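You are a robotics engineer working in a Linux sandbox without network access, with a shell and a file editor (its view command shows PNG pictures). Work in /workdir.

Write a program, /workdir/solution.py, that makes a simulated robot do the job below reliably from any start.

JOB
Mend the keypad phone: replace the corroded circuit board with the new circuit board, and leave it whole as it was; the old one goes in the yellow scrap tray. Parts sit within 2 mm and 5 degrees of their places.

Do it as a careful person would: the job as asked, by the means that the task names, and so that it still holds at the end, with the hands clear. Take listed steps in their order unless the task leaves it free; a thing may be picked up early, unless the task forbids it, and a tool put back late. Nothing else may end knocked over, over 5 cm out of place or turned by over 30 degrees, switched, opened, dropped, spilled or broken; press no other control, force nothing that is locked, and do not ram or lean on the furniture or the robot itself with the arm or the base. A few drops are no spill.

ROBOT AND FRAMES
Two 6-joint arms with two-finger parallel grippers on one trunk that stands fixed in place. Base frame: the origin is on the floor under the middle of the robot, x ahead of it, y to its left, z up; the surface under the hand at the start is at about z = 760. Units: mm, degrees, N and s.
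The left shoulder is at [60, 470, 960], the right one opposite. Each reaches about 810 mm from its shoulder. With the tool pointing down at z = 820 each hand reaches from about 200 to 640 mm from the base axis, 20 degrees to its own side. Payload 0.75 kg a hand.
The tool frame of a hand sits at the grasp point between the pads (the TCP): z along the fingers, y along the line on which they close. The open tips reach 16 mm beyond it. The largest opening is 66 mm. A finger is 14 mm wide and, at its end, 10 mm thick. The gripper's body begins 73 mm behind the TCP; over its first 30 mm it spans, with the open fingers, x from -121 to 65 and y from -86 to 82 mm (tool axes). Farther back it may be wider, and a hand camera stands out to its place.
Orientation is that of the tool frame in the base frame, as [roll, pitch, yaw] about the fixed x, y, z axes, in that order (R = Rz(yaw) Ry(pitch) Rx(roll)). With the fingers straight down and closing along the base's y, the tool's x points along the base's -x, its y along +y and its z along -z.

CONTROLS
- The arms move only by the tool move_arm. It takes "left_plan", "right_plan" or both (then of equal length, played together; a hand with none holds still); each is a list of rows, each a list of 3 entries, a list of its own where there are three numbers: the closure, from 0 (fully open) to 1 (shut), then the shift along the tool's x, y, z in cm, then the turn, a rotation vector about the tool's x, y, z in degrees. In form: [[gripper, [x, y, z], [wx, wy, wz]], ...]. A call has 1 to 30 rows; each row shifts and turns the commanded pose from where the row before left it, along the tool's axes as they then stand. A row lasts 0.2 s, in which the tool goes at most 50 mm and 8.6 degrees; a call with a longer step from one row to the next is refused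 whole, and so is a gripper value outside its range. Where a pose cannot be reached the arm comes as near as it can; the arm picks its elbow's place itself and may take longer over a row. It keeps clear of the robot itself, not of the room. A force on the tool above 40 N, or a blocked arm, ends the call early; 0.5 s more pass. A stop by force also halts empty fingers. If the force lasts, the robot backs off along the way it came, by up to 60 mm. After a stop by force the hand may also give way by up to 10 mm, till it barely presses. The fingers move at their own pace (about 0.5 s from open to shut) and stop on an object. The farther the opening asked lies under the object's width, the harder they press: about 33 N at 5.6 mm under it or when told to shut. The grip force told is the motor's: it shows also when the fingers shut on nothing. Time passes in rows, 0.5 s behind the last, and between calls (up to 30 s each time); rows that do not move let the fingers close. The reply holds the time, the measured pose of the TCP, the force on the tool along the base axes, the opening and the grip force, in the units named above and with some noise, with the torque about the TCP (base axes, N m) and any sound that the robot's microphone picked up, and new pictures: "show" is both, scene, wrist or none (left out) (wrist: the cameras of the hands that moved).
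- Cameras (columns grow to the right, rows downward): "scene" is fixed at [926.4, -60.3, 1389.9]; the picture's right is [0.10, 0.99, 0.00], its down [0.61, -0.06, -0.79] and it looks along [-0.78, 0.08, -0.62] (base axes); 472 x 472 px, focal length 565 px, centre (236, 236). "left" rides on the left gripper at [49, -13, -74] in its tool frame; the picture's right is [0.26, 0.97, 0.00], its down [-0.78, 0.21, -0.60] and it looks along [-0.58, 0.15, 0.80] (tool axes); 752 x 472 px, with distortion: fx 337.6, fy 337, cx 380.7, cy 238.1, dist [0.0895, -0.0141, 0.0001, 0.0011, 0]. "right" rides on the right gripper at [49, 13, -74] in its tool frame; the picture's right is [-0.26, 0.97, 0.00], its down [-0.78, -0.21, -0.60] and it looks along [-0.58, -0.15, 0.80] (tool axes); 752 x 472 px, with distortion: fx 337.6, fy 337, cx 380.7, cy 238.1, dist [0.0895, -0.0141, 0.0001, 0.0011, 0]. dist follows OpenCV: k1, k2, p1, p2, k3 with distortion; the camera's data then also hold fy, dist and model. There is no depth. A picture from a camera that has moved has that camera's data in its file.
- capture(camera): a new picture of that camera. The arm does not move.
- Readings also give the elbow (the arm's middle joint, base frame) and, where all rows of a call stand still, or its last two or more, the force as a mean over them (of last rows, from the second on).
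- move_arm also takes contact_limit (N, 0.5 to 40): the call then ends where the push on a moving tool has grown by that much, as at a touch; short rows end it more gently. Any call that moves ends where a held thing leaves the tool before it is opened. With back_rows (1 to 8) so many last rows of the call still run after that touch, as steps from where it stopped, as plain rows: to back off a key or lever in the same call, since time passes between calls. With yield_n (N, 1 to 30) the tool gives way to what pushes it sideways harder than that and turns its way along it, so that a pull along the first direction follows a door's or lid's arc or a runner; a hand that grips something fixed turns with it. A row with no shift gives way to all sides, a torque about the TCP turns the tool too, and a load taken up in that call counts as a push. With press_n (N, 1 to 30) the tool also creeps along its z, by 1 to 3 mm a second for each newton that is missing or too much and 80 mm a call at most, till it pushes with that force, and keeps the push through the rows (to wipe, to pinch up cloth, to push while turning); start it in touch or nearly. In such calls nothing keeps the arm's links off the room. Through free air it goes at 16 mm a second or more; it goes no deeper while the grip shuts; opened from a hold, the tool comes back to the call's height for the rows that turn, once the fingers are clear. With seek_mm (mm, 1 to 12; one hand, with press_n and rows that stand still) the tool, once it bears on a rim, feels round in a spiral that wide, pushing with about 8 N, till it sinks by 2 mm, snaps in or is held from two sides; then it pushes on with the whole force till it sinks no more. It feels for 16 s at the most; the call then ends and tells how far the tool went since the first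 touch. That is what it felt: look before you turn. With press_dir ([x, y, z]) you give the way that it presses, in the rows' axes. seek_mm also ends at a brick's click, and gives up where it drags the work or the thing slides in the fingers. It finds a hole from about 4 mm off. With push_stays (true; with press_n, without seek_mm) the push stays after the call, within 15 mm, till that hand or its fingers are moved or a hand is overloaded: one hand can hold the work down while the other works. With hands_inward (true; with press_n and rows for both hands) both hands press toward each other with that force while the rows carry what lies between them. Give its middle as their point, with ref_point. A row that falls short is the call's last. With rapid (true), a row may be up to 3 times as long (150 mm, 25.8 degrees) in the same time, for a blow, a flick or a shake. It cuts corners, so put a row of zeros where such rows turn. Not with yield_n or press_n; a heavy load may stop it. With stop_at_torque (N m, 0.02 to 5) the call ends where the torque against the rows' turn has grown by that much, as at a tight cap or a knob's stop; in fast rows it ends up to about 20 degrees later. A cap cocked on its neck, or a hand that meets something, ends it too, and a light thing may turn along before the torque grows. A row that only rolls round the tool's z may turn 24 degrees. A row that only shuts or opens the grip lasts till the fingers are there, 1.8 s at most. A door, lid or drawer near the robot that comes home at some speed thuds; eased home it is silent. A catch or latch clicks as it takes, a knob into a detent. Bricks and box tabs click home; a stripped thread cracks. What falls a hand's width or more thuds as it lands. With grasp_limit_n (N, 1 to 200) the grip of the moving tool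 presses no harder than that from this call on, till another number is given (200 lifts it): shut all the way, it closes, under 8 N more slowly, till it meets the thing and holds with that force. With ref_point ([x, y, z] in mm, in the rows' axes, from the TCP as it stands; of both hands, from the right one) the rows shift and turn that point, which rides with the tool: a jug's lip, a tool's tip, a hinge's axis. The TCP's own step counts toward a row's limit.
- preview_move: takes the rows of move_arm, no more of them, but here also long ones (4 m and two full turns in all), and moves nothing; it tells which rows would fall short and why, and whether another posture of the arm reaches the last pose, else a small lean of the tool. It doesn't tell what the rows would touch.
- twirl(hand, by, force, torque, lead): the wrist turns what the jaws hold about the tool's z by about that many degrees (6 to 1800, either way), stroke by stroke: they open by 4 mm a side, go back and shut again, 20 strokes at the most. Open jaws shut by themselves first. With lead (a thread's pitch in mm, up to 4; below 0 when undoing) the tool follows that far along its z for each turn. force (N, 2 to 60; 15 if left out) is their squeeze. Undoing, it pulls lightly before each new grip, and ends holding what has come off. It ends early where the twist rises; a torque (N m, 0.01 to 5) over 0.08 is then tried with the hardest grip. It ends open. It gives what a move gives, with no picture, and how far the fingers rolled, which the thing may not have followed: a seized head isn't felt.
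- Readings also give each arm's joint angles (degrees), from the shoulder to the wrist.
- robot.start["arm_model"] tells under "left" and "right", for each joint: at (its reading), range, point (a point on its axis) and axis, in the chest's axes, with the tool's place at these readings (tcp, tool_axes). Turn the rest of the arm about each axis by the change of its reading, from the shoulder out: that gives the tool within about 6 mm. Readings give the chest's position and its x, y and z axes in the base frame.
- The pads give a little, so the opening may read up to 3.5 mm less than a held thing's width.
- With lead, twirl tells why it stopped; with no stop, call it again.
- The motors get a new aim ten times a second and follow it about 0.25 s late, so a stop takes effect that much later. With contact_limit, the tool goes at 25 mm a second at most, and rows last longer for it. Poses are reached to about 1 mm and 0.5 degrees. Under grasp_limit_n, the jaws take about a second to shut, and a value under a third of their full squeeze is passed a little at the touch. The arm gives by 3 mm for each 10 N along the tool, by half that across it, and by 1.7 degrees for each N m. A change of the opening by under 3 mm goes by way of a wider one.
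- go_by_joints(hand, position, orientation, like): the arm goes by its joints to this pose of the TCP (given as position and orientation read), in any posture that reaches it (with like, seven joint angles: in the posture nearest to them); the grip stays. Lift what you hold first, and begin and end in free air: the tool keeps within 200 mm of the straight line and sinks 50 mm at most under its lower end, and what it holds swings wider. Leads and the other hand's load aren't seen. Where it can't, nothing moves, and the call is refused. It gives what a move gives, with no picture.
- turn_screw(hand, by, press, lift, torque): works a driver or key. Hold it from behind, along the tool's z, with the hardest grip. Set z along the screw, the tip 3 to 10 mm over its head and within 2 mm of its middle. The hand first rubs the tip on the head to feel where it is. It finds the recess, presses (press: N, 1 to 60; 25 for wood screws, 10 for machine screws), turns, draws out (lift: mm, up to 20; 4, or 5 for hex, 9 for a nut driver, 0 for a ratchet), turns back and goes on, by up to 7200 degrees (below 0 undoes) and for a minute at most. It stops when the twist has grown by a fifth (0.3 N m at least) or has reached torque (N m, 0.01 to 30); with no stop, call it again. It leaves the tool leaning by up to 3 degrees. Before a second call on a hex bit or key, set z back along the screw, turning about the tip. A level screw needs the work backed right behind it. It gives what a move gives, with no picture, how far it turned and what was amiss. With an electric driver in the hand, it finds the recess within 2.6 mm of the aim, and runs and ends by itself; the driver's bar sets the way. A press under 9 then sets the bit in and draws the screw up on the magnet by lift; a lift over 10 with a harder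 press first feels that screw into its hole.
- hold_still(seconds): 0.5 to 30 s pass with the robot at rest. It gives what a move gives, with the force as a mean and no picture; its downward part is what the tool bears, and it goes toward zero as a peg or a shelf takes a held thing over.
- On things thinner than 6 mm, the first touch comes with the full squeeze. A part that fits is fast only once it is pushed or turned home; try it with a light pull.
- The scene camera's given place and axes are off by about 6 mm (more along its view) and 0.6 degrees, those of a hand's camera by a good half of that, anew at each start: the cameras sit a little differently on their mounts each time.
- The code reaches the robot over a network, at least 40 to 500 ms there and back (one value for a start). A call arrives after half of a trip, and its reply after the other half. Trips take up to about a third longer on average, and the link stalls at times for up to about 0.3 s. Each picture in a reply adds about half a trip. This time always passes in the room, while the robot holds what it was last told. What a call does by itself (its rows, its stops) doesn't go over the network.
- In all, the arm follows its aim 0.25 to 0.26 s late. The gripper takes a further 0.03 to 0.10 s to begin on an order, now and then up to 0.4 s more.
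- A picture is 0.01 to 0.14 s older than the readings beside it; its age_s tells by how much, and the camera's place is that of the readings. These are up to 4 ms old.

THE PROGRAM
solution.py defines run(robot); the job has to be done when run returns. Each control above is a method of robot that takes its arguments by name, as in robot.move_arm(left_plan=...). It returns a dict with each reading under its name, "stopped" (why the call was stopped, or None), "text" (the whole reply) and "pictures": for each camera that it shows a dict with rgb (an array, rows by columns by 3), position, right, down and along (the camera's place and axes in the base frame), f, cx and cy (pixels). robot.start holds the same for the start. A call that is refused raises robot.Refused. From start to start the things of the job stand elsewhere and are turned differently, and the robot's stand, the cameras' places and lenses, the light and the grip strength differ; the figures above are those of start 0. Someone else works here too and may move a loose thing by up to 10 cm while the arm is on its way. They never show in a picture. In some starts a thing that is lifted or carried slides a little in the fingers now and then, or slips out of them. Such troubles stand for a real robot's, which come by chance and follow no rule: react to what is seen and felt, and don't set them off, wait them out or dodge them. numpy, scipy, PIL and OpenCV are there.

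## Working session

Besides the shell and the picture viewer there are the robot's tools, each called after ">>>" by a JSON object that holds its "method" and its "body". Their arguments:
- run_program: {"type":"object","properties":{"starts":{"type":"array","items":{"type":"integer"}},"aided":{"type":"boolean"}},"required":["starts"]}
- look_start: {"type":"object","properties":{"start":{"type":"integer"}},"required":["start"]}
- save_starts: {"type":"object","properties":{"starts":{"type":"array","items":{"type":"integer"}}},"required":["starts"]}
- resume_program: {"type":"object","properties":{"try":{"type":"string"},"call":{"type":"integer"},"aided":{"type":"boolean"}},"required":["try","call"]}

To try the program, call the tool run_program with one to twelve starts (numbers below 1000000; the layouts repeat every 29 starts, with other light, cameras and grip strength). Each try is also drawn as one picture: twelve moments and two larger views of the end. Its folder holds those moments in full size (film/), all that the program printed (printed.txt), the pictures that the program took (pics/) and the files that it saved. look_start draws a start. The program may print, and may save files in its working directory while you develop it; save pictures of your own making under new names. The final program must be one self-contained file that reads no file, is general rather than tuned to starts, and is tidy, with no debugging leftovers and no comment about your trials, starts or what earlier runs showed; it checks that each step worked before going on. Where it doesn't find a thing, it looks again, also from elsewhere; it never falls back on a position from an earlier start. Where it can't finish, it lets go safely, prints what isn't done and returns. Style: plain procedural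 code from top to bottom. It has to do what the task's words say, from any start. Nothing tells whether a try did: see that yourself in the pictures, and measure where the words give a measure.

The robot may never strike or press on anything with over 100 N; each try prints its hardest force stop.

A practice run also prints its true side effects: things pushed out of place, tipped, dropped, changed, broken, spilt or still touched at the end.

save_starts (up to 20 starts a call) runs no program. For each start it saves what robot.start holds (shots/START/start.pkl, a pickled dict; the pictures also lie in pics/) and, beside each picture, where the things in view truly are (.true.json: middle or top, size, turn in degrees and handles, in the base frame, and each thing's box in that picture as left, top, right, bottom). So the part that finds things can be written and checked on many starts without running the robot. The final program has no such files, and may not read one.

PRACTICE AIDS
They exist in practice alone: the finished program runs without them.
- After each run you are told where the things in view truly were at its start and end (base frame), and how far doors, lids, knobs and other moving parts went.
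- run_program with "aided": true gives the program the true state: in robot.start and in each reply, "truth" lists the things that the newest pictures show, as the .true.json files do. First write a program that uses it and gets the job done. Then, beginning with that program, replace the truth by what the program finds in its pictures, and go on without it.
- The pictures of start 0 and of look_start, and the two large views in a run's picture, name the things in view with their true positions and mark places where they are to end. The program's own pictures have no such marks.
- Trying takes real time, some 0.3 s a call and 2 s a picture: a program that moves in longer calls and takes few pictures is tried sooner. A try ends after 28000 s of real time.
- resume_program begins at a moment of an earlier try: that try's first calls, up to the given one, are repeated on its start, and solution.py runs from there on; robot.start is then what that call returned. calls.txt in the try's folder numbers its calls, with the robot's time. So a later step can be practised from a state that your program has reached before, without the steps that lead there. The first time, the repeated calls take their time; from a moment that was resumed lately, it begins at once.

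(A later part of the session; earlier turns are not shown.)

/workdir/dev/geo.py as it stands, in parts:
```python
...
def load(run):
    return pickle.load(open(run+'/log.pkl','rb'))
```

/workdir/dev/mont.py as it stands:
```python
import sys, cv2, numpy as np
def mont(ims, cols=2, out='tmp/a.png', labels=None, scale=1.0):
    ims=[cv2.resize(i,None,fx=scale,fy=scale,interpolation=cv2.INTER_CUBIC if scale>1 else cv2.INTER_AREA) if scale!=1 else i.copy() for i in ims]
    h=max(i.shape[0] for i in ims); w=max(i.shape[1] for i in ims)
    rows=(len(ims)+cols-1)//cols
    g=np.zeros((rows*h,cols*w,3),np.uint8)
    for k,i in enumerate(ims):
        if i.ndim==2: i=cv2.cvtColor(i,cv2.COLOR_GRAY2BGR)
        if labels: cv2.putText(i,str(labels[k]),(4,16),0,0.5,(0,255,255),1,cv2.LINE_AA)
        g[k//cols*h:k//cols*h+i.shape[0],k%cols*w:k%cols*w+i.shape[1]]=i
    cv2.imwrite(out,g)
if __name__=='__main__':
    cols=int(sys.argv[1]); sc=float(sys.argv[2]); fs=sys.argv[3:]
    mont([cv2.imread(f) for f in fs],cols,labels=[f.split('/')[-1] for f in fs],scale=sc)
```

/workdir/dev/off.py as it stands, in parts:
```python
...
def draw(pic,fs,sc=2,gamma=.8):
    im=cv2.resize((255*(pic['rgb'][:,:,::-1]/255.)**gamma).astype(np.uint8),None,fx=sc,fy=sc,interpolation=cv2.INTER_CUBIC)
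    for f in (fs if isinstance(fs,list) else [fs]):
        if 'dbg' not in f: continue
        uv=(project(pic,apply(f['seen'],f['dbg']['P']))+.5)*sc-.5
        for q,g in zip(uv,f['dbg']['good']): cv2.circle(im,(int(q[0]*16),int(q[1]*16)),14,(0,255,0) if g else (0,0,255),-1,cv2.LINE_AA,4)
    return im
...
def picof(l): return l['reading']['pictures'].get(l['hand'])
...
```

```bash
cd /workdir; cat dev/p5_do.py dev/e12.py
```

```text
# ---------------------------------------------------------------- planning

CARRY = 52.0
HOVER = 2.8


def grasp_pose(name, x, turn):
    """The tool in the part's frame: x along the part, the camera toward its near end or (turn 180) its far end."""
    return pose(x, 0, TIP + THINGS[name]['tips'], rz=turn) @ DOWN


def can_visit(arm, goal):
    return can_work(arm, goal) and reach(arm, shifted(goal, z=45)) < 592


def final_pose(world, arm, name, x, turn, target):
    """Where the part ends if this arm with this grasp can bring it to the target, else None."""
    if target == 'seat':
        goals = [world['places']['holder'] @ THINGS[name]['seat']] if turn == 0 and x + THINGS[name]['seat'][0, 3] < -10 else []
    elif target == 'tray':
        goals = [world['places']['tray'] @ pose(z=4, rz=angle) for angle in (0, 180)]
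        goals.sort(key=lambda goal: abs(wrap(heading(goal) + turn)))
    else:
        goals = []
    return next((goal for goal in goals if can_visit(arm, goal @ grasp_pose(name, x, turn))), None)


def blocked(world, name, goal):
    """How far short of this grasp the fingertips would meet the table or another thing."""
    half = THINGS[name]['gap'] / 2
    tips = np.array([[x, side * (half + y), 500 + TIP] for x in (-4, 3, 10) for y in (-2, 3) for side in (-1, 1)])
    eye = goal @ pose(z=-500)
    others = [other for other in THINGS if other != name and place_of(world, other) is not None]
    depth = cast([(THINGS[other]['solids'], inv(eye) @ place_of(world, other)) for other in others], tips / (500 + TIP))[0]
    return max(0.0, 500 + TIP + THINGS[name]['tips'] - 1.5 - depth.min())


def plan(world, name, target, failed):
    """The best arm and grasp for a part, and its end pose; that is None if it must lie on the table first."""
    options, place = [], place_of(world, name)
    for arm in world['arms'].values():
        for x in THINGS[name]['grips']:
            for turn in (0, 180):
                goal = place @ grasp_pose(name, x, turn)
                if can_visit(arm, goal):
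                    end = final_pose(world, arm, name, x, turn, target)
                    wanted = 0 if name == 'cover' and name in world['seated'] else THINGS[name]['grips'][0]
                    cost = (4 * (end is None) + 0.03 * abs(x - wanted) + turn / 180 + 0.02 * max(reach(arm, goal) - 500, 0)
                            + 0.6 * (arm is not world['busy']) + 3 * failed.count((x, turn))
                            + (0 if name in world['seated'] else 2.5 * blocked(world, name, goal)))
                    options.append(dict(cost=cost, arm=arm, x=x, turn=turn, end=end))
    if not options:
        raise Trouble('the %s is out of reach' % name)
    return min(options, key=lambda option: option['cost'])


def footprint(name, yaw, margin):
    """The cells that a part and the fingers beside it need, as a kernel for the ground map."""
    length, width, _ = THINGS[name]['size']
    outline = np.c_[rect(-length / 2 - margin, length / 2 + margin, -width / 2 - margin - 8, width / 2 + margin + 8), np.zeros(4)]
    return cv2.fillConvexPoly(np.zeros((81, 81), np.float32), (apply(pose(rz=yaw), outline)[:, 1::-1] / 2.5 + 40).round().astype(np.int32), 1)


def best_spot(world, arm, name, grasp, target):
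    """A place on the table for a part from which it can go on to the target, and the share of it not yet seen."""
    taken, unseen = (world['ground'] == TAKEN).astype(np.float32), (world['ground'] == UNSEEN).astype(np.float32)
    for other, place in world['places'].items():
        outline = corners(other, place) if other != 'holder' else apply(place, np.c_[rect(-80, 80, -53, 53), np.zeros(4)])
        cv2.fillConvexPoly(taken, ((outline[:, 1::-1] - [GRID_Y[0], GRID_X[0]]) / 2.5).round().astype(np.int32), 1)
    x, y = np.meshgrid(GRID_X, GRID_Y, indexing='ij')
    goal = world['places']['tray' if target == 'tray' else 'holder']
    spans = [np.hypot(x - a['points'][1, 0], y - a['points'][1, 1]) for a in (arm, world['arms']['left' if goal[1, 3] > 0 else 'right'])]
    usable = (np.arange(x.size).reshape(x.shape) % 3 == 0) & (x > 260) & (x < 550) & (spans[0] < 575) & (spans[0] > 290)
    for margin in (16, 8):
        choices = []
        for yaw in range(0, 180, 30):
            kernel = footprint(name, yaw, margin)
            doubt = cv2.filter2D(unseen, -1, kernel) / kernel.sum()
            cost = 0.4 * np.hypot(x - goal[0, 3], y - goal[1, 3]) + 0.5 * np.abs(np.maximum(*spans) - 440) + 40 * doubt
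            rows, columns = np.nonzero(usable & (cv2.filter2D(taken, -1, kernel) < 0.5))
            choices += [(cost[i, j] + 0.15 * abs(angle), x[i, j], y[i, j], angle, doubt[i, j])
                        for i, j in zip(rows[::3], columns[::3]) for angle in (yaw, yaw - 180)]
        onward = [(a, g) for a in world['arms'].values() for g in THINGS[name]['grips'][:1]
                  if final_pose(world, a, name, g, 0, 'tray' if target == 'tray' else 'seat') is not None]
        for _, px, py, angle, doubt in sorted(choices)[:4000]:
            place = pose(px, py, TABLE, rz=angle)
            if any(reach(a, place @ grasp_pose(name, g, 0)) < 560 and can_visit(a, place @ grasp_pose(name, g, 0)) for a, g in onward):
                if can_visit(arm, place @ grasp):
                    return place, doubt
    raise Trouble('there is no room on the table for the %s' % name)


def free_spot(world, arm, name, grasp, target):
    """A place on the table that has just been seen to be bare."""
    seen_from = None
    for _ in range(8):
        place, doubt = best_spot(world, arm, name, grasp, target)
        if seen_from is not None and doubt < 0.03 and norm(place[:2, 3] - seen_from) < 90:
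            break
        seen_from = place[:2, 3]
        survey(world, arm, seen_from)
    return place


# ---------------------------------------------------------------- handling

def look_at(world, arm, name, turn):
    """Look closely at a part, with the hand turned as for taking it."""
    use(world, arm)
    arm['grip'] = 1 - THINGS[name]['gap'] / OPEN
    place = place_of(world, name)
    level = pose(*place[:3, 3], rz=heading(place) + turn)
    travel(arm, pulled_in(arm, level @ pose(-THINGS[name]['size'][0] / 4 - 5, 0, 85) @ DOWN), 95, show=True)
    change = observe(world, arm, name, afresh=True)
    note(world, arm, 'look', place_of(world, name), extra='%s moved %.0f slope %.1f' % (name, change, slope(place_of(world, name))))  #DBG
    return change


def take(world, arm, name, grasp):
    """Bring the fingers down round a part by eye, grip it and lift it."""
    thing = THINGS[name]
    clear, room = thing['size'][2] - thing['tips'] + 3, (thing['gap'] - thing['size'][1]) / 2
    height, patience = clear + 15, 0.0
    for _ in range(16):
        move(arm, place_of(world, name) @ pose(z=height) @ grasp, pace=20 if height > clear else 6, show=True)
        if observe(world, arm, name) > 12:
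            raise Trouble('the %s has moved' % name)
        along, aside, deep, *turns = unpose(inv(place_of(world, name) @ grasp) @ tool(arm))
        note(world, arm, 'take%.0f' % height, place_of(world, name) @ grasp @ inv(DOWN))  #DBG
        lined_up = abs(along) < 3 and norm(turns) < 2.5
        if height > clear:
            height = clear if room < 4 or abs(aside) > 2.5 else 0
        elif height > 0:
            height = 0 if lined_up and abs(aside) < room - 2 + patience else clear
        elif lined_up and abs(aside) < 1.8 and -1.5 - patience < deep < 2.2:
            break
        elif abs(aside) > room - 0.8 and deep < -1.5:
            height = clear
        patience += 0.15
    else:
        raise Trouble('the fingers do not get round the %s' % name)
    set_grip(arm, 0)
    arm['holds'], arm['held'] = name, inv(tool(arm)) @ place_of(world, name)
    note(world, arm, 'grip')  #DBG
    if not is_holding(arm):
        arm['holds'] = None
        raise Trouble('the fingers missed the %s' % name)
    if name in world['seated']:
        world['seated'].remove(name)
    else:
        del world['places'][name]
    move(arm, shifted(tool(arm), z=16), pace=3, show=True)
    watch_held(world, arm)
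    note(world, arm, 'lift', extra=unpose(inv(grasp @ arm['held'])))  #DBG


def carry(world, arm, place):
    """Carry the held part low, just clear of the things on the table."""
    travel(arm, place @ inv(arm['held']), CARRY + inv(arm['held'])[2, 3], pace=20, show=True)
    watch_held(world, arm)


def release(world, arm):
    name = arm['holds']
    world['places'][name] = tool(arm) @ arm['held']
    arm['holds'] = None
    set_grip(arm, THINGS[name]['gap'])
    move(arm, pulled_in(arm, shifted(tool(arm), z=24)), pace=8)


def lower(world, arm, place):
    """Lower the held part until it bears, and let go."""
    for _ in range(3):
        reading = move(arm, shifted(place, z=-12) @ inv(arm['held']), pace=2.5, free=False, contact_limit=4)
        note(world, arm, 'lower', place, tool(arm) @ arm['held'])  #DBG
        if not is_holding(arm) or (tool(arm) @ arm['held'])[2, 3] < place[2, 3] + 4:
            break
    release(world, arm)


def lay_down(world, arm, place):
    carry(world, arm, shifted(place, z=14))
    lower(world, arm, place)


def lay_in_tray(world, arm, x, turn):
    for height in (CARRY - 4, 28, 28, 28):
        place = final_pose(world, arm, arm['holds'], x, turn, 'tray')
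        if place is None:
            raise Trouble('the tray is out of reach')
        goal = place @ pose(z=height) @ inv(arm['held'])
        travel(arm, goal, CARRY + inv(arm['held'])[2, 3] if norm((goal - tool(arm))[:2, 3]) > 25 else 0, pace=20, show=True)
        watch_held(world, arm)
        change = watch(world, arm, 'tray', afresh=height > 28)
        note(world, arm, 'tray', world['places']['tray'], tool(arm) @ arm['held'])  #DBG
        if height == 28 and change < 3:
            return lower(world, arm, final_pose(world, arm, arm['holds'], x, turn, 'tray') if change else place)
    raise Trouble('the hand does not get over the tray')


def seat_error(world, name, place):
    """How far a part's corners are beside their places in the phone, and how far above."""
    miss = corners(name, inv(world['places']['holder'] @ THINGS[name]['seat']) @ place) - corners(name, np.eye(4))
    return np.abs(miss[:, :2]).max(), miss[:, 2]


def lay_in_seat(world, arm):
    """Steer the held part by eye until it hangs just over its seat, and let it sink in."""
    name = arm['holds']
    home = world['places']['holder'] @ THINGS[name]['seat']
    carry(world, arm, shifted(home, z=20))
    sight_holder(world, arm)
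    height = 8.0
    for attempt in range(30):
        move(arm, shifted(home, z=height) @ inv(arm['held']), pace=6, show=True)
        watch_held(world, arm)
        sight_holder(world, arm)
        aside, above = seat_error(world, name, tool(arm) @ arm['held'])
        note(world, arm, 'seat%.0f' % height, home, tool(arm) @ arm['held'])  #DBG
        hover = max(HOVER, TIP - inv(arm['held'])[2, 3] + 0.7)
        if aside < 0.6 + 0.03 * attempt and above.max() < hover + 2:
            return release(world, arm)
        if aside < 2.5:
            height = hover
    raise Trouble('the %s does not come over its seat' % name)


def recover(world):
    """After trouble, lay down what a hand still holds and lift the hand clear."""
    arm = world['busy']
    if arm is None:
        return
    try:
        if is_holding(arm):
            lay_down(world, arm, best_spot(world, arm, arm['holds'], inv(arm['held']), 'seat')[0])
    except Trouble as trouble:
        print(trouble)
    try:
        if is_holding(arm):
            part = tool(arm) @ arm['held']
            lower(world, arm, pose(part[0, 3], part[1, 3], TABLE, rz=heading(part)))
        elif arm['holds']:
            world['lost'][arm['holds']], arm['holds'] = tool(arm) @ arm['held'], None
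        set_grip(arm, min(OPEN, max(opening(arm) + 6, 48)))
        move(arm, pulled_in(arm, shifted(tool(arm), z=max(TABLE + 95 - tool(arm)[2, 3], 5))), pace=15)
    except Trouble as trouble:
        print(trouble)


def has_arrived(world, arm, name, target):
    """Look at a part that has been let go and tell whether it lies where it should."""
    place = world['places'][name]
    facing = pose(*place[:3, 3], rz=heading(tool(arm) @ inv(DOWN)))
    move(arm, pulled_in(arm, facing @ pose(-THINGS[name]['size'][0] / 4 - 8, 0, 52) @ DOWN), show=True)
    watch(world, arm, name)
    if target == 'seat':
        offset = arm['offset']
        seen = inv(tool(arm)) @ world['places'][name]
        sight_holder(world, arm)
        world['places'][name] = tool(arm) @ seen
        aside, above = seat_error(world, name, world['places'][name])
        note(world, arm, 'check', world['places']['holder'] @ THINGS[name]['seat'], world['places'][name], extra='%s %.1f %s' % (name, aside, above))  #DBG
        return aside < 1.3 and above.max() < (4 if name == 'cover' else 1.3)
    if target == 'tray':
        watch(world, arm, 'tray')
        inside = corners(name, inv(world['places']['tray']) @ world['places'][name])
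        note(world, arm, 'check', world['places']['tray'], world['places'][name])  #DBG
        return (np.abs(inside) < [72, 40, 14]).all()
    note(world, arm, 'check', place, world['places'][name])  #DBG
    return norm((world['places'][name] - world['places']['holder'])[:2, 3]) > 70


def transfer(world, name, target):
    """Bring a part to its seat, into the tray or aside, by way of the table if one grasp cannot do it."""
    failed = []
    for _ in range(14):
        try:
            for needed in [name] + ['tray'] * (target == 'tray'):
                if place_of(world, needed) is None:
                    find(world, needed)
            way = plan(world, name, target, failed)
            arm, turn, end = way['arm'], way['turn'], way['end']
            say('PLAN', name, target, arm['hand'], way['x'], turn, 'direct' if end is not None else 'table', '%.1f' % way['cost'])  #DBG
            place = None if end is not None else free_spot(world, arm, name, grasp_pose(name, way['x'], turn), target)
            if look_at(world, arm, name, turn) > 30:
                continue
            way = plan(world, name, target, failed)
            if way['arm'] is not arm or way['turn'] != turn or (way['end'] is None and place is None):
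                continue
            failed.append((way['x'], turn))
            take(world, arm, name, grasp_pose(name, way['x'], turn))
            failed.clear()
            if way['end'] is None:
                say('spot', place[:2, 3], heading(place))  #DBG
                lay_down(world, arm, place)
            elif target == 'tray':
                lay_in_tray(world, arm, way['x'], turn)
            else:
                lay_in_seat(world, arm)
            reached = 'aside' if way['end'] is None else target
            if has_arrived(world, arm, name, reached) and reached == target:
                if target == 'seat':
                    del world['places'][name]
                    world['seated'].append(name)
                return
        except Trouble as trouble:
            print(trouble)
            recover(world)
    raise Trouble('the %s could not be moved to its place' % name)

def run(robot):
    arms = {hand: make_arm(robot, hand) for hand in ('left', 'right')}
    world = dict(robot=robot, arms=arms, busy=None, places={}, lost={}, seated=['old board', 'frame', 'battery', 'cover'],
                 ground=np.full((len(GRID_X), len(GRID_Y)), UNSEEN))
    try:
        for arm in arms.values():
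            rest_arm(arm)
            calibrate(arm)
        for name in ('holder', 'tray', 'new board', 'rest'):
            find(world, name)
        for name, target in [('cover', 'aside'), ('battery', 'aside'), ('frame', 'aside'), ('old board', 'tray'), ('new board', 'seat'), ('frame', 'seat'), ('battery', 'seat'), ('cover', 'seat')]:
            transfer(world, name, target)
    except Trouble as t:
        print(t)
    finally:
        dump()
```

```bash
cd /workdir; cat runs/024_start1/trace.txt | cut -c1-190
```

```text
mount left [-3.8 -0.5 -6.3  0.1 -0.1 -0.1] [0.1 0.  0.4]
mount right [ 2.8  3.   4.5 -0.2 -0.  -0.2] [0.1 0.1 0.1]
find holder None  hol 0.95/9
find tray None  tra 0.94/3
find new board None  new 0.86/9
find rest None  res 0.84/9
PLAN cover aside left 0 0 table 4.8
  0   39 l adjust [304.1  73.5 933.3   4.7  -3.6 -59.2] F [ 0.  0. -1.] o 65.9   hol 0.92/3 [ 3.9 -0.2  1.  -5.7 -2.   2.8]
  1   42 l adjust [321.4  72.6 872.1   0.   -0.7 -56.4] F [ 0. -2.  0.] o 65.9   hol 0.96/3 [ 3.9 -0.4  1.3 -5.8 -2.5  2.9]
  2   47 l survey [ 233.7  200.6 1002.3   -0.1   -0.5  -57.4] F [ 0. -2.  1.] o 65.9   
  3   50 l survey [399.7 311.8 999.9  -0.2   0.4 -24.7] F [-1.  0.  0.] o 65.9   
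  4   54 l look   [-34.4  -0.3  81.6   0.2   0.2  -0.1] F [ 2. -2.  1.] o 65.9   hol 0.96/3 cover moved 0 slope 0.0
  5   58 l take24 [-0.6  1.1 22.7  0.2  0.1 -0.2] F [0. 2. 0.] o 65.9   hol 0.96/1 
  6   61 l take0  [ 1.3 -0.4 -1.   0.2  0.  -0.2] F [ 2. -1.  0.] o 65.9   hol 0.95/1 
  7   63 l grip   [340.5  45.7 813.7   0.2  -0.1  -0.9] F [ 1. -2.  4.] o 52.3   
    heard: pop 65
  8   65 l lift   [340.6  46.2 826.8   0.6   0.1  -0.8] F [-2.  2. -1.] o 52.3   cov 0.91/1 [ 1.8  0.1 -1.3  0.2  0.1 -0.2]
spot [452.5 270. ] -29.999999999999996
  9   74 l lower  [ 1.2 -2.9  0.6 -0.3 -0.3 -0.2] F [-2.  1.  1.] o 52.3 stopped in row 9 (left hand): the force on the tool changed by as much as was asked; the commanded pose now lies on t
 10   79 l check  [-0.5  0.2  0.   0.4  0.7  0. ] F [ 1. -1. -1.] o 64.4   cov 0.94/1 
PLAN battery aside left 0 0 table 4.0
 11   83 l survey [414.7 168.4 999.6   0.1   0.2 -40.5] F [ 1. -1.  0.] o 64.4   
 12   86 l look   [-22.1   1.1  83.4   0.   -0.3  -0.1] F [-1.  3. -1.] o 50.5   hol 0.89/3 battery moved 0 slope 0.0
 13   89 l take23 [ 1.1  2.5 23.5  0.4 -0.2  0. ] F [-2.  2.  0.] o 50.5   hol 0.95/1 
 14   92 l take0  [ 2.3 -0.6  0.6 -0.2 -0.2  0. ] F [ 1. -1.  1.] o 50.5   hol 0.94/1 
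 15   94 l grip   [324.4  45.  814.7  -0.1  -0.2  -0.7] F [0. 0. 0.] o 38.9   
 16   97 l lift   [324.2  45.9 828.    0.2  -0.2  -0.7] F [-1.  2. -1.] o 38.9   bat 0.86/1 [ 2.1  0.2  0.7 -0.1 -0.1 -0.2]
spot [452.5 135. ] 59.99999999999999
 17  104 l lower  [-0.9 -1.3  0.6 -0.2  0.3  0. ] F [ 1. -1.  4.] o 38.9 stopped in row 9 (left hand): the force on the tool changed by as much as was asked; the commanded pose now lies on t
 18  110 l check  [-0.6  0.1  0.6  0.1 -0.1  0.1] F [1. 0. 0.] o 49.7   bat 0.90/1 
PLAN frame aside left -18 0 table 4.0
 19  114 l survey [ 432.5  363.7 1001.4   -0.3   -0.1  -15.9] F [-2.  0. -2.] o 66.1   
 20  119 l look   [-34.    3.7  84.3   0.4   0.1  -0.3] F [1. 0. 0.] o 62.8   hol 0.96/3 frame moved 0 slope 0.0
 21  122 l take23 [ 0.7  0.1 22.5 -0.1 -0.2  0. ] F [-1.  1. -1.] o 62.8   hol 0.96/1 
 22  124 l take0  [ 2.1 -2.3  1.  -0.4 -0.5  0. ] F [ 1. -1.  0.] o 62.8   hol 0.89/1 
 23  126 l take0  [ 1.2 -1.1  1.1  0.  -0.3  0. ] F [-1.  1. -1.] o 62.8   hol 0.89/1 
    heard: pop 128
 24  128 l grip   [321.5  45.1 807.6   0.2  -0.3  -0.7] F [0. 1. 1.] o 50.8   
 25  131 l lift   [320.8  45.8 820.4   0.6   0.1  -0.6] F [ 0. -1.  0.] o 50.8   fra 0.93/1 [ 1.1  0.1  1.6  0.6  0.1 -0.1]
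spot [487.5 347.5] -29.999999999999996
 26  140 l lower  [ 2.7 -2.4 -1.5 -0.3 -0.7 -0.1] F [-1. -1.  4.] o 50.8 stopped in row 10 (left hand): the force on the tool changed by as much as was asked; the commanded pose now lies on 
 27  146 l check  [-0.1 -0.6 -0.7  0.1  0.1  0.2] F [-1.  1. -1.] o 63.0   fra 0.73/2 
PLAN old board tray right -20 0 direct 2.2
 28  154 r adjust [306.8   1.6 932.7  -1.7   0.9  62.9] F [-2. -4. -2.] o 66.1   hol 0.94/3 [ 1.1 -1.7  3.2 -0.8 -0.5 -0.1]
 29  157 r adjust [324.7  16.  870.2   0.    0.2  61.8] F [2. 4. 1.] o 66.1   hol 0.95/3 [ 0.8 -1.7  3.2 -0.4 -0.6 -0.6]
 30  162 r look   [-32.3   0.8  82.8  -1.    0.    0.2] F [1. 1. 0.] o 48.2   hol 0.94/3 old board moved 0 slope 0.0
 31  165 r take24 [ 1.  -0.9 19.6 -0.7  0.4  0. ] F [-1. -3. -1.] o 48.2   hol 0.92/1 
 32  167 r take9  [ 0.3 -1.   6.4  0.   0.1  0.1] F [3. 5. 0.] o 48.2   hol 0.87/1 
 33  169 r take0  [ 0.5  0.   1.1  0.2 -0.1 -0.4] F [2. 5. 1.] o 48.2   hol 0.86/1 
 34  171 r grip   [319.1  45.7 805.    0.2  -0.1  -1. ] F [-1. -1.  0.] o 38.9   
 35  174 r lift   [319.5  46.4 820.8   0.2  -0.1  -1. ] F [ 4.  5. -1.] o 38.9   old 0.82/1 [ 0.2  0.   1.4  0.2  0.1 -0.2]
 36  177 r tray   [ 2.   5.8 59.1  0.8  0.3  1.1] F [1. 2. 0.] o 38.9   old 0.89/1 tra 0.85/3 
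 37  180 r tray   [-1.   1.6 34.7  0.2  0.  -0.2] F [1. 0. 0.] o 38.9   old 0.92/1 tra 0.89/1 
 38  184 r lower  [-1.7  1.   1.1  0.3 -0.1 -0.1] F [-1. -2.  1.] o 38.9 stopped in row 15 (right hand): the force on the tool changed by as much as was asked; the commanded pose now lies on
 39  190 r check  [-2.5 -1.1  4.6  1.1  0.1  0.3] F [ 1.  0. -1.] o 48.0   old 0.92/1 tra 0.90/1 
PLAN new board seat left -20 0 direct 0.6
 40  198 l look   [-38.7   3.3  72.7  -4.4  -5.2   1.8] F [-2.  1. -1.] o 47.9   new 0.79/3 new board moved 7 slope 7.0
 41  200 l take24 [-0.9 -1.2 25.5 -0.2  0.1  0.5] F [-2.  1. -1.] o 47.9   new 0.74/2 
 42  203 l take9  [ 0.5  0.1  9.2 -0.4 -0.3 -0.1] F [-2.  2.  0.] o 47.9   new 0.74/2 
 43  205 l take0  [-0.7 -1.6  0.6  0.1  0.3 -0.2] F [-1.  0.  0.] o 48.3   new 0.73/2 
 44  207 l grip   [377.2 159.4 784.5   2.2   7.2  52. ] F [-1.  0.  2.] o 40.8   
 45  210 l lift   [376.9 159.8 797.2   2.6   7.4  52. ] F [-1.  2. -2.] o 40.8   new 0.73/2 [ 0.4  0.  -1.8 -1.3 -1.4 -2.2]
 46  216 l seat8  [ 0.1 -1.3  8.7  0.  -0.4 -0.4] F [-1.  2. -1.] o 40.8   new 0.83/1 hol 0.94/1 new 0.84/1 hol 0.94/1 
 47  218 l seat3  [ 0.5 -0.4  2.9 -0.2  0.2 -0.1] F [ 0. -2.  0.] o 40.8   new 0.83/1 hol 0.90/1 
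 48  224 l check  [ 0.1  0.4 -0.5 -0.1 -0.2  0.2] F [ 0.  0. -1.] o 47.7   new 0.90/1 hol 0.91/1 new board 0.5 [-0.3 -0.4 -0.7 -0.7]
PLAN frame seat left -18 0 direct 0.0
 49  229 l look   [-35.   -1.5  77.9  -0.9  -3.   -0.1] F [-2.  0. -1.] o 63.0   fra 0.70/19 frame moved 6 slope 3.0
 50  233 l take23 [-2.6 -0.3 28.  -0.3  1.4  0.5] F [ 0.  0. -1.] o 63.0   fra 0.71/2 
 51  236 l take0  [ 1.9 -1.7  2.6  0.3  0.9  0.2] F [ 1.  0. -1.] o 63.0   fra 0.73/2 
 52  238 l take0  [ 1.6 -2.4 -0.6  0.5 -0.2  0. ] F [ 2.  0. -2.] o 63.0   fra 0.72/2 
 53  240 l take0  [-0.1 -0.2 -0.2 -0.5  0.3  0.1] F [-1. -1. -1.] o 63.0   fra 0.68/18 
 54  245 l grip   [473.4 352.6 777.7  -1.1   0.9 -30.6] F [0. 0. 0.] o 51.2   
 55  248 l lift   [472.2 352.5 792.   -1.2   1.  -30.5] F [ 0.  0. -1.] o 51.2   fra 0.66/2 [-0.  -0.1 -0.  -0.4  0.2 -0.2]
 56  256 l seat8  [ 0.1 -0.9  8.8  0.5 -0.2  0.2] F [-1.  1.  0.] o 51.2   fra 0.89/1 hol 0.91/1 fra 0.92/1 hol 0.91/1 
 57  258 l seat3  [ 1.5 -2.2  5.6 -0.6  0.1  0.2] F [ 2. -2.  0.] o 51.2   fra 0.91/1 hol 0.91/1 
 58  260 l seat3  [ 1.3 -0.4  4.5 -0.2  0.   0. ] F [ 1. -2.  0.] o 51.2   fra 0.91/1 hol 0.91/1 
 59  262 l seat3  [ 1.3  0.4  4.3 -0.2 -0.1  0. ] F [ 1. -1.  0.] o 51.2   fra 0.90/1 hol 0.91/1 
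 60  264 l seat3  [0.9 1.  3.5 0.2 0.  0. ] F [ 0.  0. -1.] o 51.2   fra 0.91/1 hol 0.91/1 
 61  267 l seat3  [ 0.9  0.8  3.6  0.3 -0.1  0. ] F [0. 0. 0.] o 51.2   fra 0.89/1 hol 0.91/1 
 62  269 l seat3  [ 1.2 -1.5  3.8 -0.2 -0.1  0.1] F [ 1. -1.  0.] o 51.2   fra 0.91/1 hol 0.91/1 
 63  271 l seat3  [ 0.  -0.1  2.6 -0.2  0.3  0.1] F [ 0. -1. -2.] o 51.2   fra 0.91/1 hol 0.91/1 
 64  277 l check  [-0.5 -0.2  1.2 -0.2 -0.2  0. ] F [ 2. -2.  1.] o 63.3   fra 0.92/1 hol 0.95/1 frame 0.6 [1.5 1.4 0.9 1. ]
PLAN frame seat left -18 0 direct 0.0
 65  279 l look   [-36.9   0.8  83.6   0.    0.1  -0.2] F [ 0.  0. -2.] o 63.3   fra 0.94/3 frame moved 1 slope 0.3
 66  282 l take23 [ 1.1  0.8 23.9 -0.2  0.1 -0.2] F [-1.  2.  0.] o 63.3   fra 0.93/1 
 67  284 l take0  [ 1.  -1.2  1.4  0.  -0.6  0. ] F [0. 1. 0.] o 63.3   fra 0.90/1 
 68  286 l grip   [321.4  43.8 808.1   0.1  -0.2  -0.6] F [-1.  2.  1.] o 50.8   
 69  289 l lift   [320.8  44.9 821.7   0.3  -0.1  -0.5] F [ 1. -2.  0.] o 50.8   fra 0.89/1 [ 1.2  0.2  1.7 -0.4 -0.1 -0. ]
 70  293 l seat8  [ 0.7 -0.8 10.9 -0.3 -0.3  0. ] F [ 1.  1. -1.] o 50.8   fra 0.86/1 hol 0.91/1 fra 0.90/1 hol 0.91/1 
 71  296 l seat3  [ 0.3 -1.4  7.5 -0.2 -0.5  0.1] F [0. 0. 0.] o 50.8   fra 0.90/1 hol 0.91/1 
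 72  298 l seat3  [-0.1 -1.7  6.3 -0.5 -0.2 -0.2] F [ 1. -1.  0.] o 50.8   fra 0.92/1 hol 0.91/1 
 73  300 l seat3  [-0.9 -0.1  2.7 -0.1  0.9  0. ] F [ 1. -1.  0.] o 50.8   fra 0.89/1 hol 0.91/1 
 74  302 l seat3  [ 0.7 -0.2  1.4 -0.2  0.2 -0.2] F [ 1. -1. -1.] o 50.8   fra 0.88/1 hol 0.91/1 
 75  304 l seat3  [0.4 0.2 1.5 0.  0.  0.1] F [1. 0. 0.] o 50.8   fra 0.89/1 hol 0.91/1 
 76  310 l check  [ 0.1  0.   0.7  0.  -0.6  0. ] F [-1.  2. -1.] o 63.1   fra 0.91/1 hol 0.95/1 frame 0.1 [1.3 1.3 0.1 0.1]
PLAN frame seat left -18 0 direct 0.0
 77  312 l look   [-35.4   3.1  85.6  -1.1   0.2  -0.4] F [ 0.  0. -1.] o 63.1   fra 0.95/3 frame moved 1 slope 1.2
 78  315 l take23 [ 0.6 -0.5 25.6 -0.1  0.2  0.1] F [1. 0. 0.] o 63.1   fra 0.94/1 
 79  318 l take0  [ 1.  -1.6  2.1  0.2 -0.9  0. ] F [1. 0. 0.] o 63.1   fra 0.87/1 
 80  320 l take0  [-0.4  0.   0.5  0.1 -0.1  0. ] F [-2.  2.  0.] o 63.1   fra 0.92/1 
 81  322 l grip   [321.2  44.7 807.5   0.4   0.3  -0.4] F [0. 0. 0.] o 51.2   
 82  324 l lift   [320.7  44.9 821.3   0.6   0.5  -0.2] F [-2.  1. -2.] o 51.2   fra 0.91/1 [-0.3  0.1  0.5  0.1  0.4 -0.1]
 83  328 l seat8  [ 0.6 -2.2 13.1 -0.6  0.  -0.1] F [ 0.  0. -1.] o 51.2   fra 0.92/1 hol 0.91/1 fra 0.90/1 hol 0.91/1 
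 84  331 l seat3  [-0.1 -0.3  4.7 -0.6  0.3  0. ] F [ 1. -2.  1.] o 51.2   fra 0.90/1 hol 0.91/1 
 85  333 l seat3  [0.1 1.7 2.1 0.1 0.  0. ] F [0. 1. 0.] o 51.2   fra 0.88/1 hol 0.93/1 
 86  335 l seat3  [ 0.6  0.3  4.5  0.3 -0.1  0. ] F [-1.  3. -1.] o 51.2   fra 0.91/1 hol 0.91/1 
 87  341 l check  [ 0.6 -0.1  0.2  0.4 -0.6 -0.3] F [ 2. -2.  0.] o 62.8   fra 0.92/1 hol 0.95/1 frame 0.8 [ 0.7  1.  -0.2 -0.6]
PLAN battery seat left 0 0 direct 0.3
 88  345 l look   [-22.5  -0.3  85.8  -0.6   0.5   0.4] F [1. 0. 0.] o 50.0   bat 0.90/3 battery moved 1 slope 0.4
!!! the battery has moved
PLAN battery seat left 0 0 direct 3.0
 89  357 l look   [-40.9  62.6  97.9  -5.7  -5.2 -87.4] F [ 1. -1.  0.] o 50.3   bat 0.63/16 bat 0.63/19 battery moved 52 slope 7.3
PLAN battery seat left 0 0 direct 3.0
 90  371 l look   [ -33.8 -140.4   13.8    8.7  -19.2   89.8] F [ 2. -1.  0.] o 50.3   bat 0.69/19 battery moved 114 slope 19.4
PLAN battery seat left 0 180 table 5.0
 91  380 l survey [ 292.5  297.3 1001.    -0.1   -0.4  -36.2] F [ 1. -1.  2.] o 65.9   
 92  383 l survey [391.2 193.8 997.    0.1   0.3 -39.4] F [-1.  1. -1.] o 65.9   
 93  386 l look   [-137.3  188.7  113.7    0.6   -1.1  -80.1] F [ 2. -1.  0.] o 50.1   bat 0.79/11 battery moved 218 slope 0.8
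PLAN battery seat left 0 0 direct 89.7
 94  392 l look   [-152.8  126.9   77.     0.8   -0.8  -60.7] F [-2.  3. -1.] o 50.1   bat 0.73/11 battery moved 179 slope 0.6
!!! the battery is out of reach
!!! the battery is out of reach
!!! the battery is out of reach
!!! the battery is out of reach
!!! the battery is out of reach
!!! the battery is out of reach
!!! the battery is out of reach
!!! the battery is out of reach
!!! the battery is out of reach
!!! the battery could not be moved to its place
```

View /workdir/runs/024_start1/film.png

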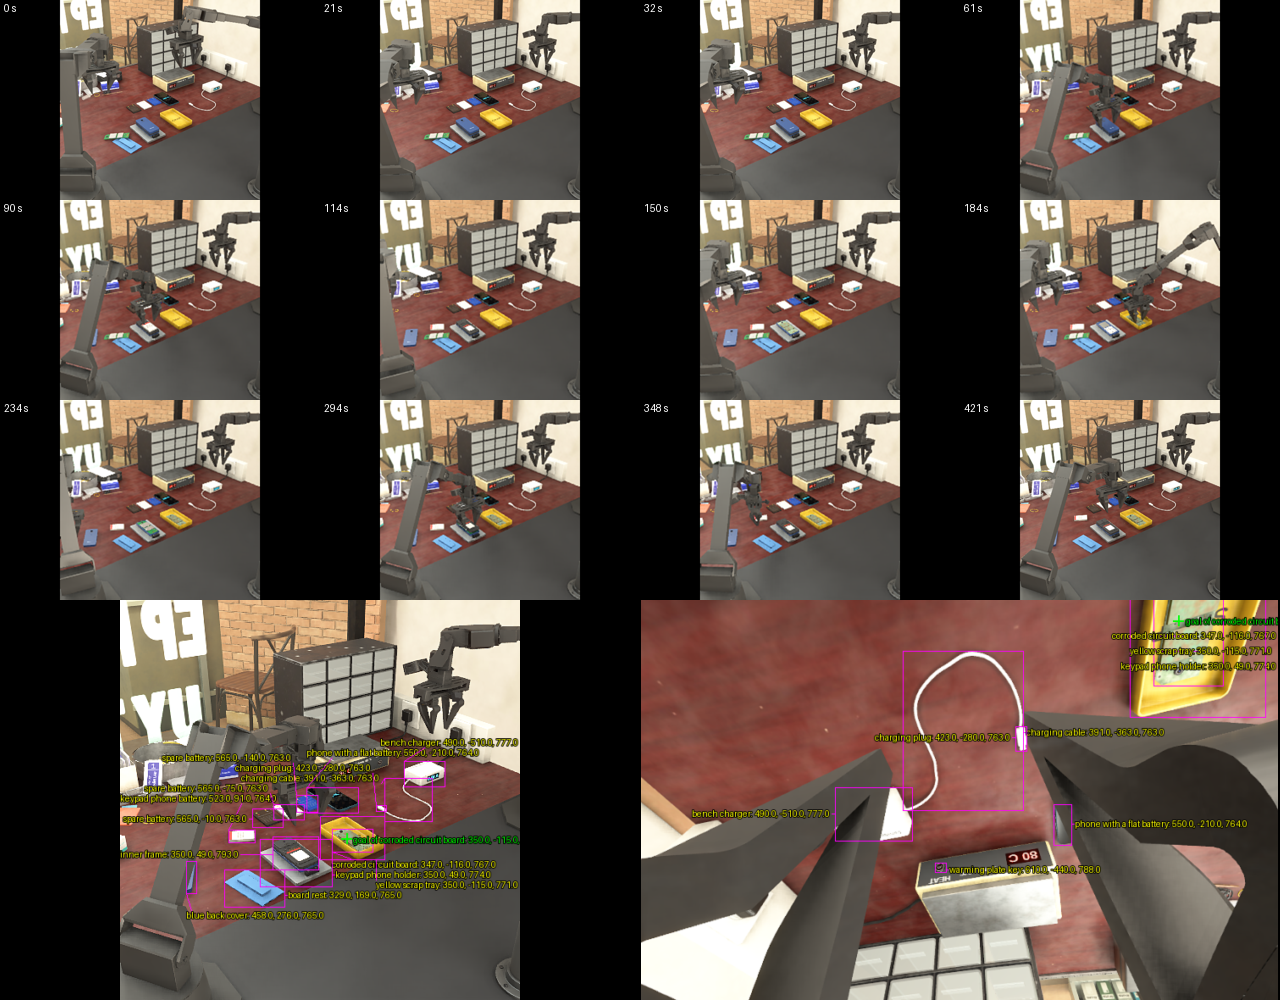

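```bash
cd /workdir; cat dev/off.py; cat runs/024_start6/trace.txt | cut -c1-170 | tail -50; ls runs/024_start1; tail -20 runs/024_start1/calls.txt | cut -c1-200
```

```text
import sys, pickle
sys.path.insert(0,'/workdir/dev')
from mont import mont
from geo import ortho, load
for _f in ('p0_head','p1_arm','p2_fit','p3_models'): exec(open('/workdir/dev/%s.py'%_f).read())
np.set_printoptions(precision=2, suppress=True, linewidth=200)
def draw(pic,fs,sc=2,gamma=.8):
    im=cv2.resize((255*(pic['rgb'][:,:,::-1]/255.)**gamma).astype(np.uint8),None,fx=sc,fy=sc,interpolation=cv2.INTER_CUBIC)
    for f in (fs if isinstance(fs,list) else [fs]):
        if 'dbg' not in f: continue
        uv=(project(pic,apply(f['seen'],f['dbg']['P']))+.5)*sc-.5
        for q,g in zip(uv,f['dbg']['good']): cv2.circle(im,(int(q[0]*16),int(q[1]*16)),14,(0,255,0) if g else (0,0,255),-1,cv2.LINE_AA,4)
    return im
def calib(q,free,views,iters=4,sigma=(5,5,5,3,3,3),reach=(4,3),psig=3.):
    """views: dict(pic,seen,others,fn)"""
    q=dict(q)
    for it in range(iters):
        n=len(free); H=np.eye(n)/psig**2; b=np.zeros(n); fs=[]
        for v in views:
            g=v['fn']; f=fit(v['pic'],g(q),v['seen'],sigma,v.get('others',()),reaches=reach); fs.append(f)
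            if 'dbg' not in f: continue
            d=f['dbg']; M=v['seen']=f['seen']; w=d['ok']*np.clip(1-(d['e']/3)**2,0,1)**2
            uv=project(v['pic'],apply(M,d['P'])); e=((d['uv']-uv)*d['nrm']).sum(1)
            Jp=np.array([((project(v['pic'],apply(M@pose(*x),d['P']))-uv)*d['nrm']).sum(1)*100 for x in .01*np.eye(6)]).T; Jq=[]
            for k in free:
                P=np.vstack([s['edges'] for s in g({**q,k:q[k]+1e-5})])[d['idx'],:3]
                Jq.append(((project(v['pic'],apply(M,P))-uv)*d['nrm']).sum(1)*1e5)
            Jq=np.array(Jq).T; Jq[np.abs(Jq)>100]=0
            Hp=inv((Jp.T*w)@Jp+np.diag(np.array(sigma,float)**-2)); X=(Jq.T*w)@Jp
            H+=(Jq.T*w)@Jq-X@Hp@X.T; b+=(Jq.T*w)@e-X@Hp@((Jp.T*w)@e)
        d=np.linalg.solve(H,b); sd=np.sqrt(np.diag(inv(H)))
        for k,x in zip(free,d): q[k]+=x
    print(', '.join(f'{k}={q[k]:.2f}({s:.2f})' for k,s in zip(free,sd)))
    print('share',np.array([f['share'] for f in fs]),'rms',np.array([np.sqrt((f['dbg']['e'][f['dbg']['good']]**2).mean()) if 'dbg' in f else 0 for f in fs]))
    return q,fs
def picof(l): return l['reading']['pictures'].get(l['hand'])
def hand_of(l): return [(fingers(l['reading'][l['hand']+'_opening']), inv(l['mount']))]
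 20  122 r survey [ 420.7 -341.  1001.5    1.     0.    19.2] F [1. 1. 0.] o 65.9   
 21  126 r look   [-33.9  -0.7  83.8  -0.4   0.4   0.2] F [0. 0. 0.] o 62.8   hol 0.96/3 frame moved 0 slope 0.0
 22  129 r take23 [-0.7  0.5 24.9  0.5 -0.3  0.1] F [2. 2. 0.] o 62.8   hol 0.95/1 
 23  132 r take0  [-1.1  0.3  0.2  0.2  0.1  0.1] F [3. 3. 0.] o 62.8   hol 0.88/1 
    heard: pop 134
 24  134 r grip   [421.9 -44.8 806.7   0.1   0.1  -0.5] F [ 0. -1.  0.] o 51.1   
 25  137 r lift   [421.1 -45.2 820.   -0.2   0.5  -0.5] F [ 0.  0. -2.] o 51.1   fra 0.85/1 [-1.7  0.   0.8 -0.1  0.4  0.1]
spot [ 470.  -302.5] 0.0
 26  145 r lower  [-1.5  3.2  1.4  0.5  0.3  0.1] F [-2.  0.  4.] o 51.1 stopped in row 10 (right hand): the force on the tool changed by as much as was asked; the comman
 27  150 r check  [ 0.3 -1.  -1.2  0.4 -1.1  0. ] F [2. 0. 0.] o 63.2   fra 0.61/18 
PLAN old board tray right -20 0 direct 1.2
 28  157 r look   [-27.6   0.   81.1  -0.8  -0.1  -0.1] F [3. 3. 0.] o 48.2   hol 0.96/3 old board moved 0 slope 0.0
 29  160 r take24 [-2.7  1.4 21.2 -0.3 -0.1  0.4] F [ 0.  1. -1.] o 48.2   hol 0.91/1 
 30  162 r take9  [-0.6  0.6  9.7 -0.1  0.   0.1] F [-1.  0.  0.] o 48.2   hol 0.90/1 
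 31  165 r take0  [-0.3  0.7 -1.  -0.1  0.   0. ] F [2. 3. 1.] o 48.3   hol 0.89/1 
 32  167 r grip   [420.9 -44.1 801.9  -0.1   0.   -0.4] F [3. 3. 0.] o 40.9   
 33  169 r lift   [420.9 -45.1 816.7  -0.3   0.2  -0.3] F [ 0. -1. -1.] o 40.9   old 0.84/1 [-0.4  0.2 -0.9 -0.2 -0.3  0. ]
 34  173 r tray   [-11.2  -5.9  52.1   0.    0.4 179.2] F [0. 0. 0.] o 40.9   old 0.88/1 tra 0.88/3 
 35  176 r tray   [  0.3  -0.7  34.4   0.5   0.7 179.9] F [ 0.  0. -1.] o 40.9   old 0.91/1 tra 0.88/1 
 36  180 r lower  [ 0.3  1.6  1.3  0.6 -0.5 -0.1] F [0. 0. 4.] o 40.9 stopped in row 15 (right hand): the force on the tool changed by as much as was asked; the commanded
 37  186 r check  [  -0.8   -1.5    4.6    0.2   -1.1 -179. ] F [ 1.  0. -1.] o 48.0   old 0.92/1 tra 0.93/1 
PLAN new board seat left -20 0 table 5.2
!!! there is no room on the table for the new board
PLAN new board seat left -20 0 table 5.2
!!! there is no room on the table for the new board
PLAN new board seat left -20 0 table 5.2
!!! there is no room on the table for the new board
PLAN new board seat left -20 0 table 5.2
!!! there is no room on the table for the new board
PLAN new board seat left -20 0 table 5.2
!!! there is no room on the table for the new board
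PLAN new board seat left -20 0 table 5.2
!!! there is no room on the table for the new board
PLAN new board seat left -20 0 table 5.2
!!! there is no room on the table for the new board
PLAN new board seat left -20 0 table 5.2
!!! there is no room on the table for the new board
PLAN new board seat left -20 0 table 5.2
!!! there is no room on the table for the new board
PLAN new board seat left -20 0 table 5.2
!!! there is no room on the table for the new board
PLAN new board seat left -20 0 table 5.2
!!! there is no room on the table for the new board
PLAN new board seat left -20 0 table 5.2
!!! there is no room on the table for the new board
PLAN new board seat left -20 0 table 5.2
!!! there is no room on the table for the new board
PLAN new board seat left -20 0 table 5.2
!!! there is no room on the table for the new board
!!! the new board could not be moved to its place
calls.txt
film
film.png
log.pkl
pics
printed.txt
solution.py
trace.txt
135 386.2 s move_arm
136 391.9 s move_arm
137 394.8 s move_arm
138 396.6 s move_arm
139 398.1 s move_arm
140 399.7 s move_arm
141 401.1 s move_arm
142 402.7 s move_arm
143 404.1 s move_arm
144 405.8 s move_arm
145 407.2 s move_arm
146 408.8 s move_arm
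147 410.2 s move_arm
148 412.0 s move_arm
149 413.4 s move_arm
150 415.0 s move_arm
151 416.4 s move_arm
152 418.0 s move_arm
153 419.4 s move_arm
154 421.1 s move_arm
```

```bash
cd /workdir; cat dev/mont.py; cat > tmp/v1.py <<'E'
exec(open('/workdir/dev/off.py').read())
L=pickle.load(open('/workdir/runs/024_start1/log.pkl','rb'))
ims=[]
for k in (49,88,89,90,93,94):
    l=L[k]; fs=[f for n,f in l['fits']]
    ims.append(draw(picof(l),fs[-1:],sc=1))
im=np.vstack([np.hstack(ims[i:i+2]) for i in (0,2,4)])
cv2.imwrite('/workdir/tmp/a.png',im)
E
python tmp/v1.py
```

```text
import sys, cv2, numpy as np
def mont(ims, cols=2, out='tmp/a.png', labels=None, scale=1.0):
    ims=[cv2.resize(i,None,fx=scale,fy=scale,interpolation=cv2.INTER_CUBIC if scale>1 else cv2.INTER_AREA) if scale!=1 else i.copy() for i in ims]
    h=max(i.shape[0] for i in ims); w=max(i.shape[1] for i in ims)
    rows=(len(ims)+cols-1)//cols
    g=np.zeros((rows*h,cols*w,3),np.uint8)
    for k,i in enumerate(ims):
        if i.ndim==2: i=cv2.cvtColor(i,cv2.COLOR_GRAY2BGR)
        if labels: cv2.putText(i,str(labels[k]),(4,16),0,0.5,(0,255,255),1,cv2.LINE_AA)
        g[k//cols*h:k//cols*h+i.shape[0],k%cols*w:k%cols*w+i.shape[1]]=i
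    cv2.imwrite(out,g)
if __name__=='__main__':
    cols=int(sys.argv[1]); sc=float(sys.argv[2]); fs=sys.argv[3:]
    mont([cv2.imread(f) for f in fs],cols,labels=[f.split('/')[-1] for f in fs],scale=sc)
```

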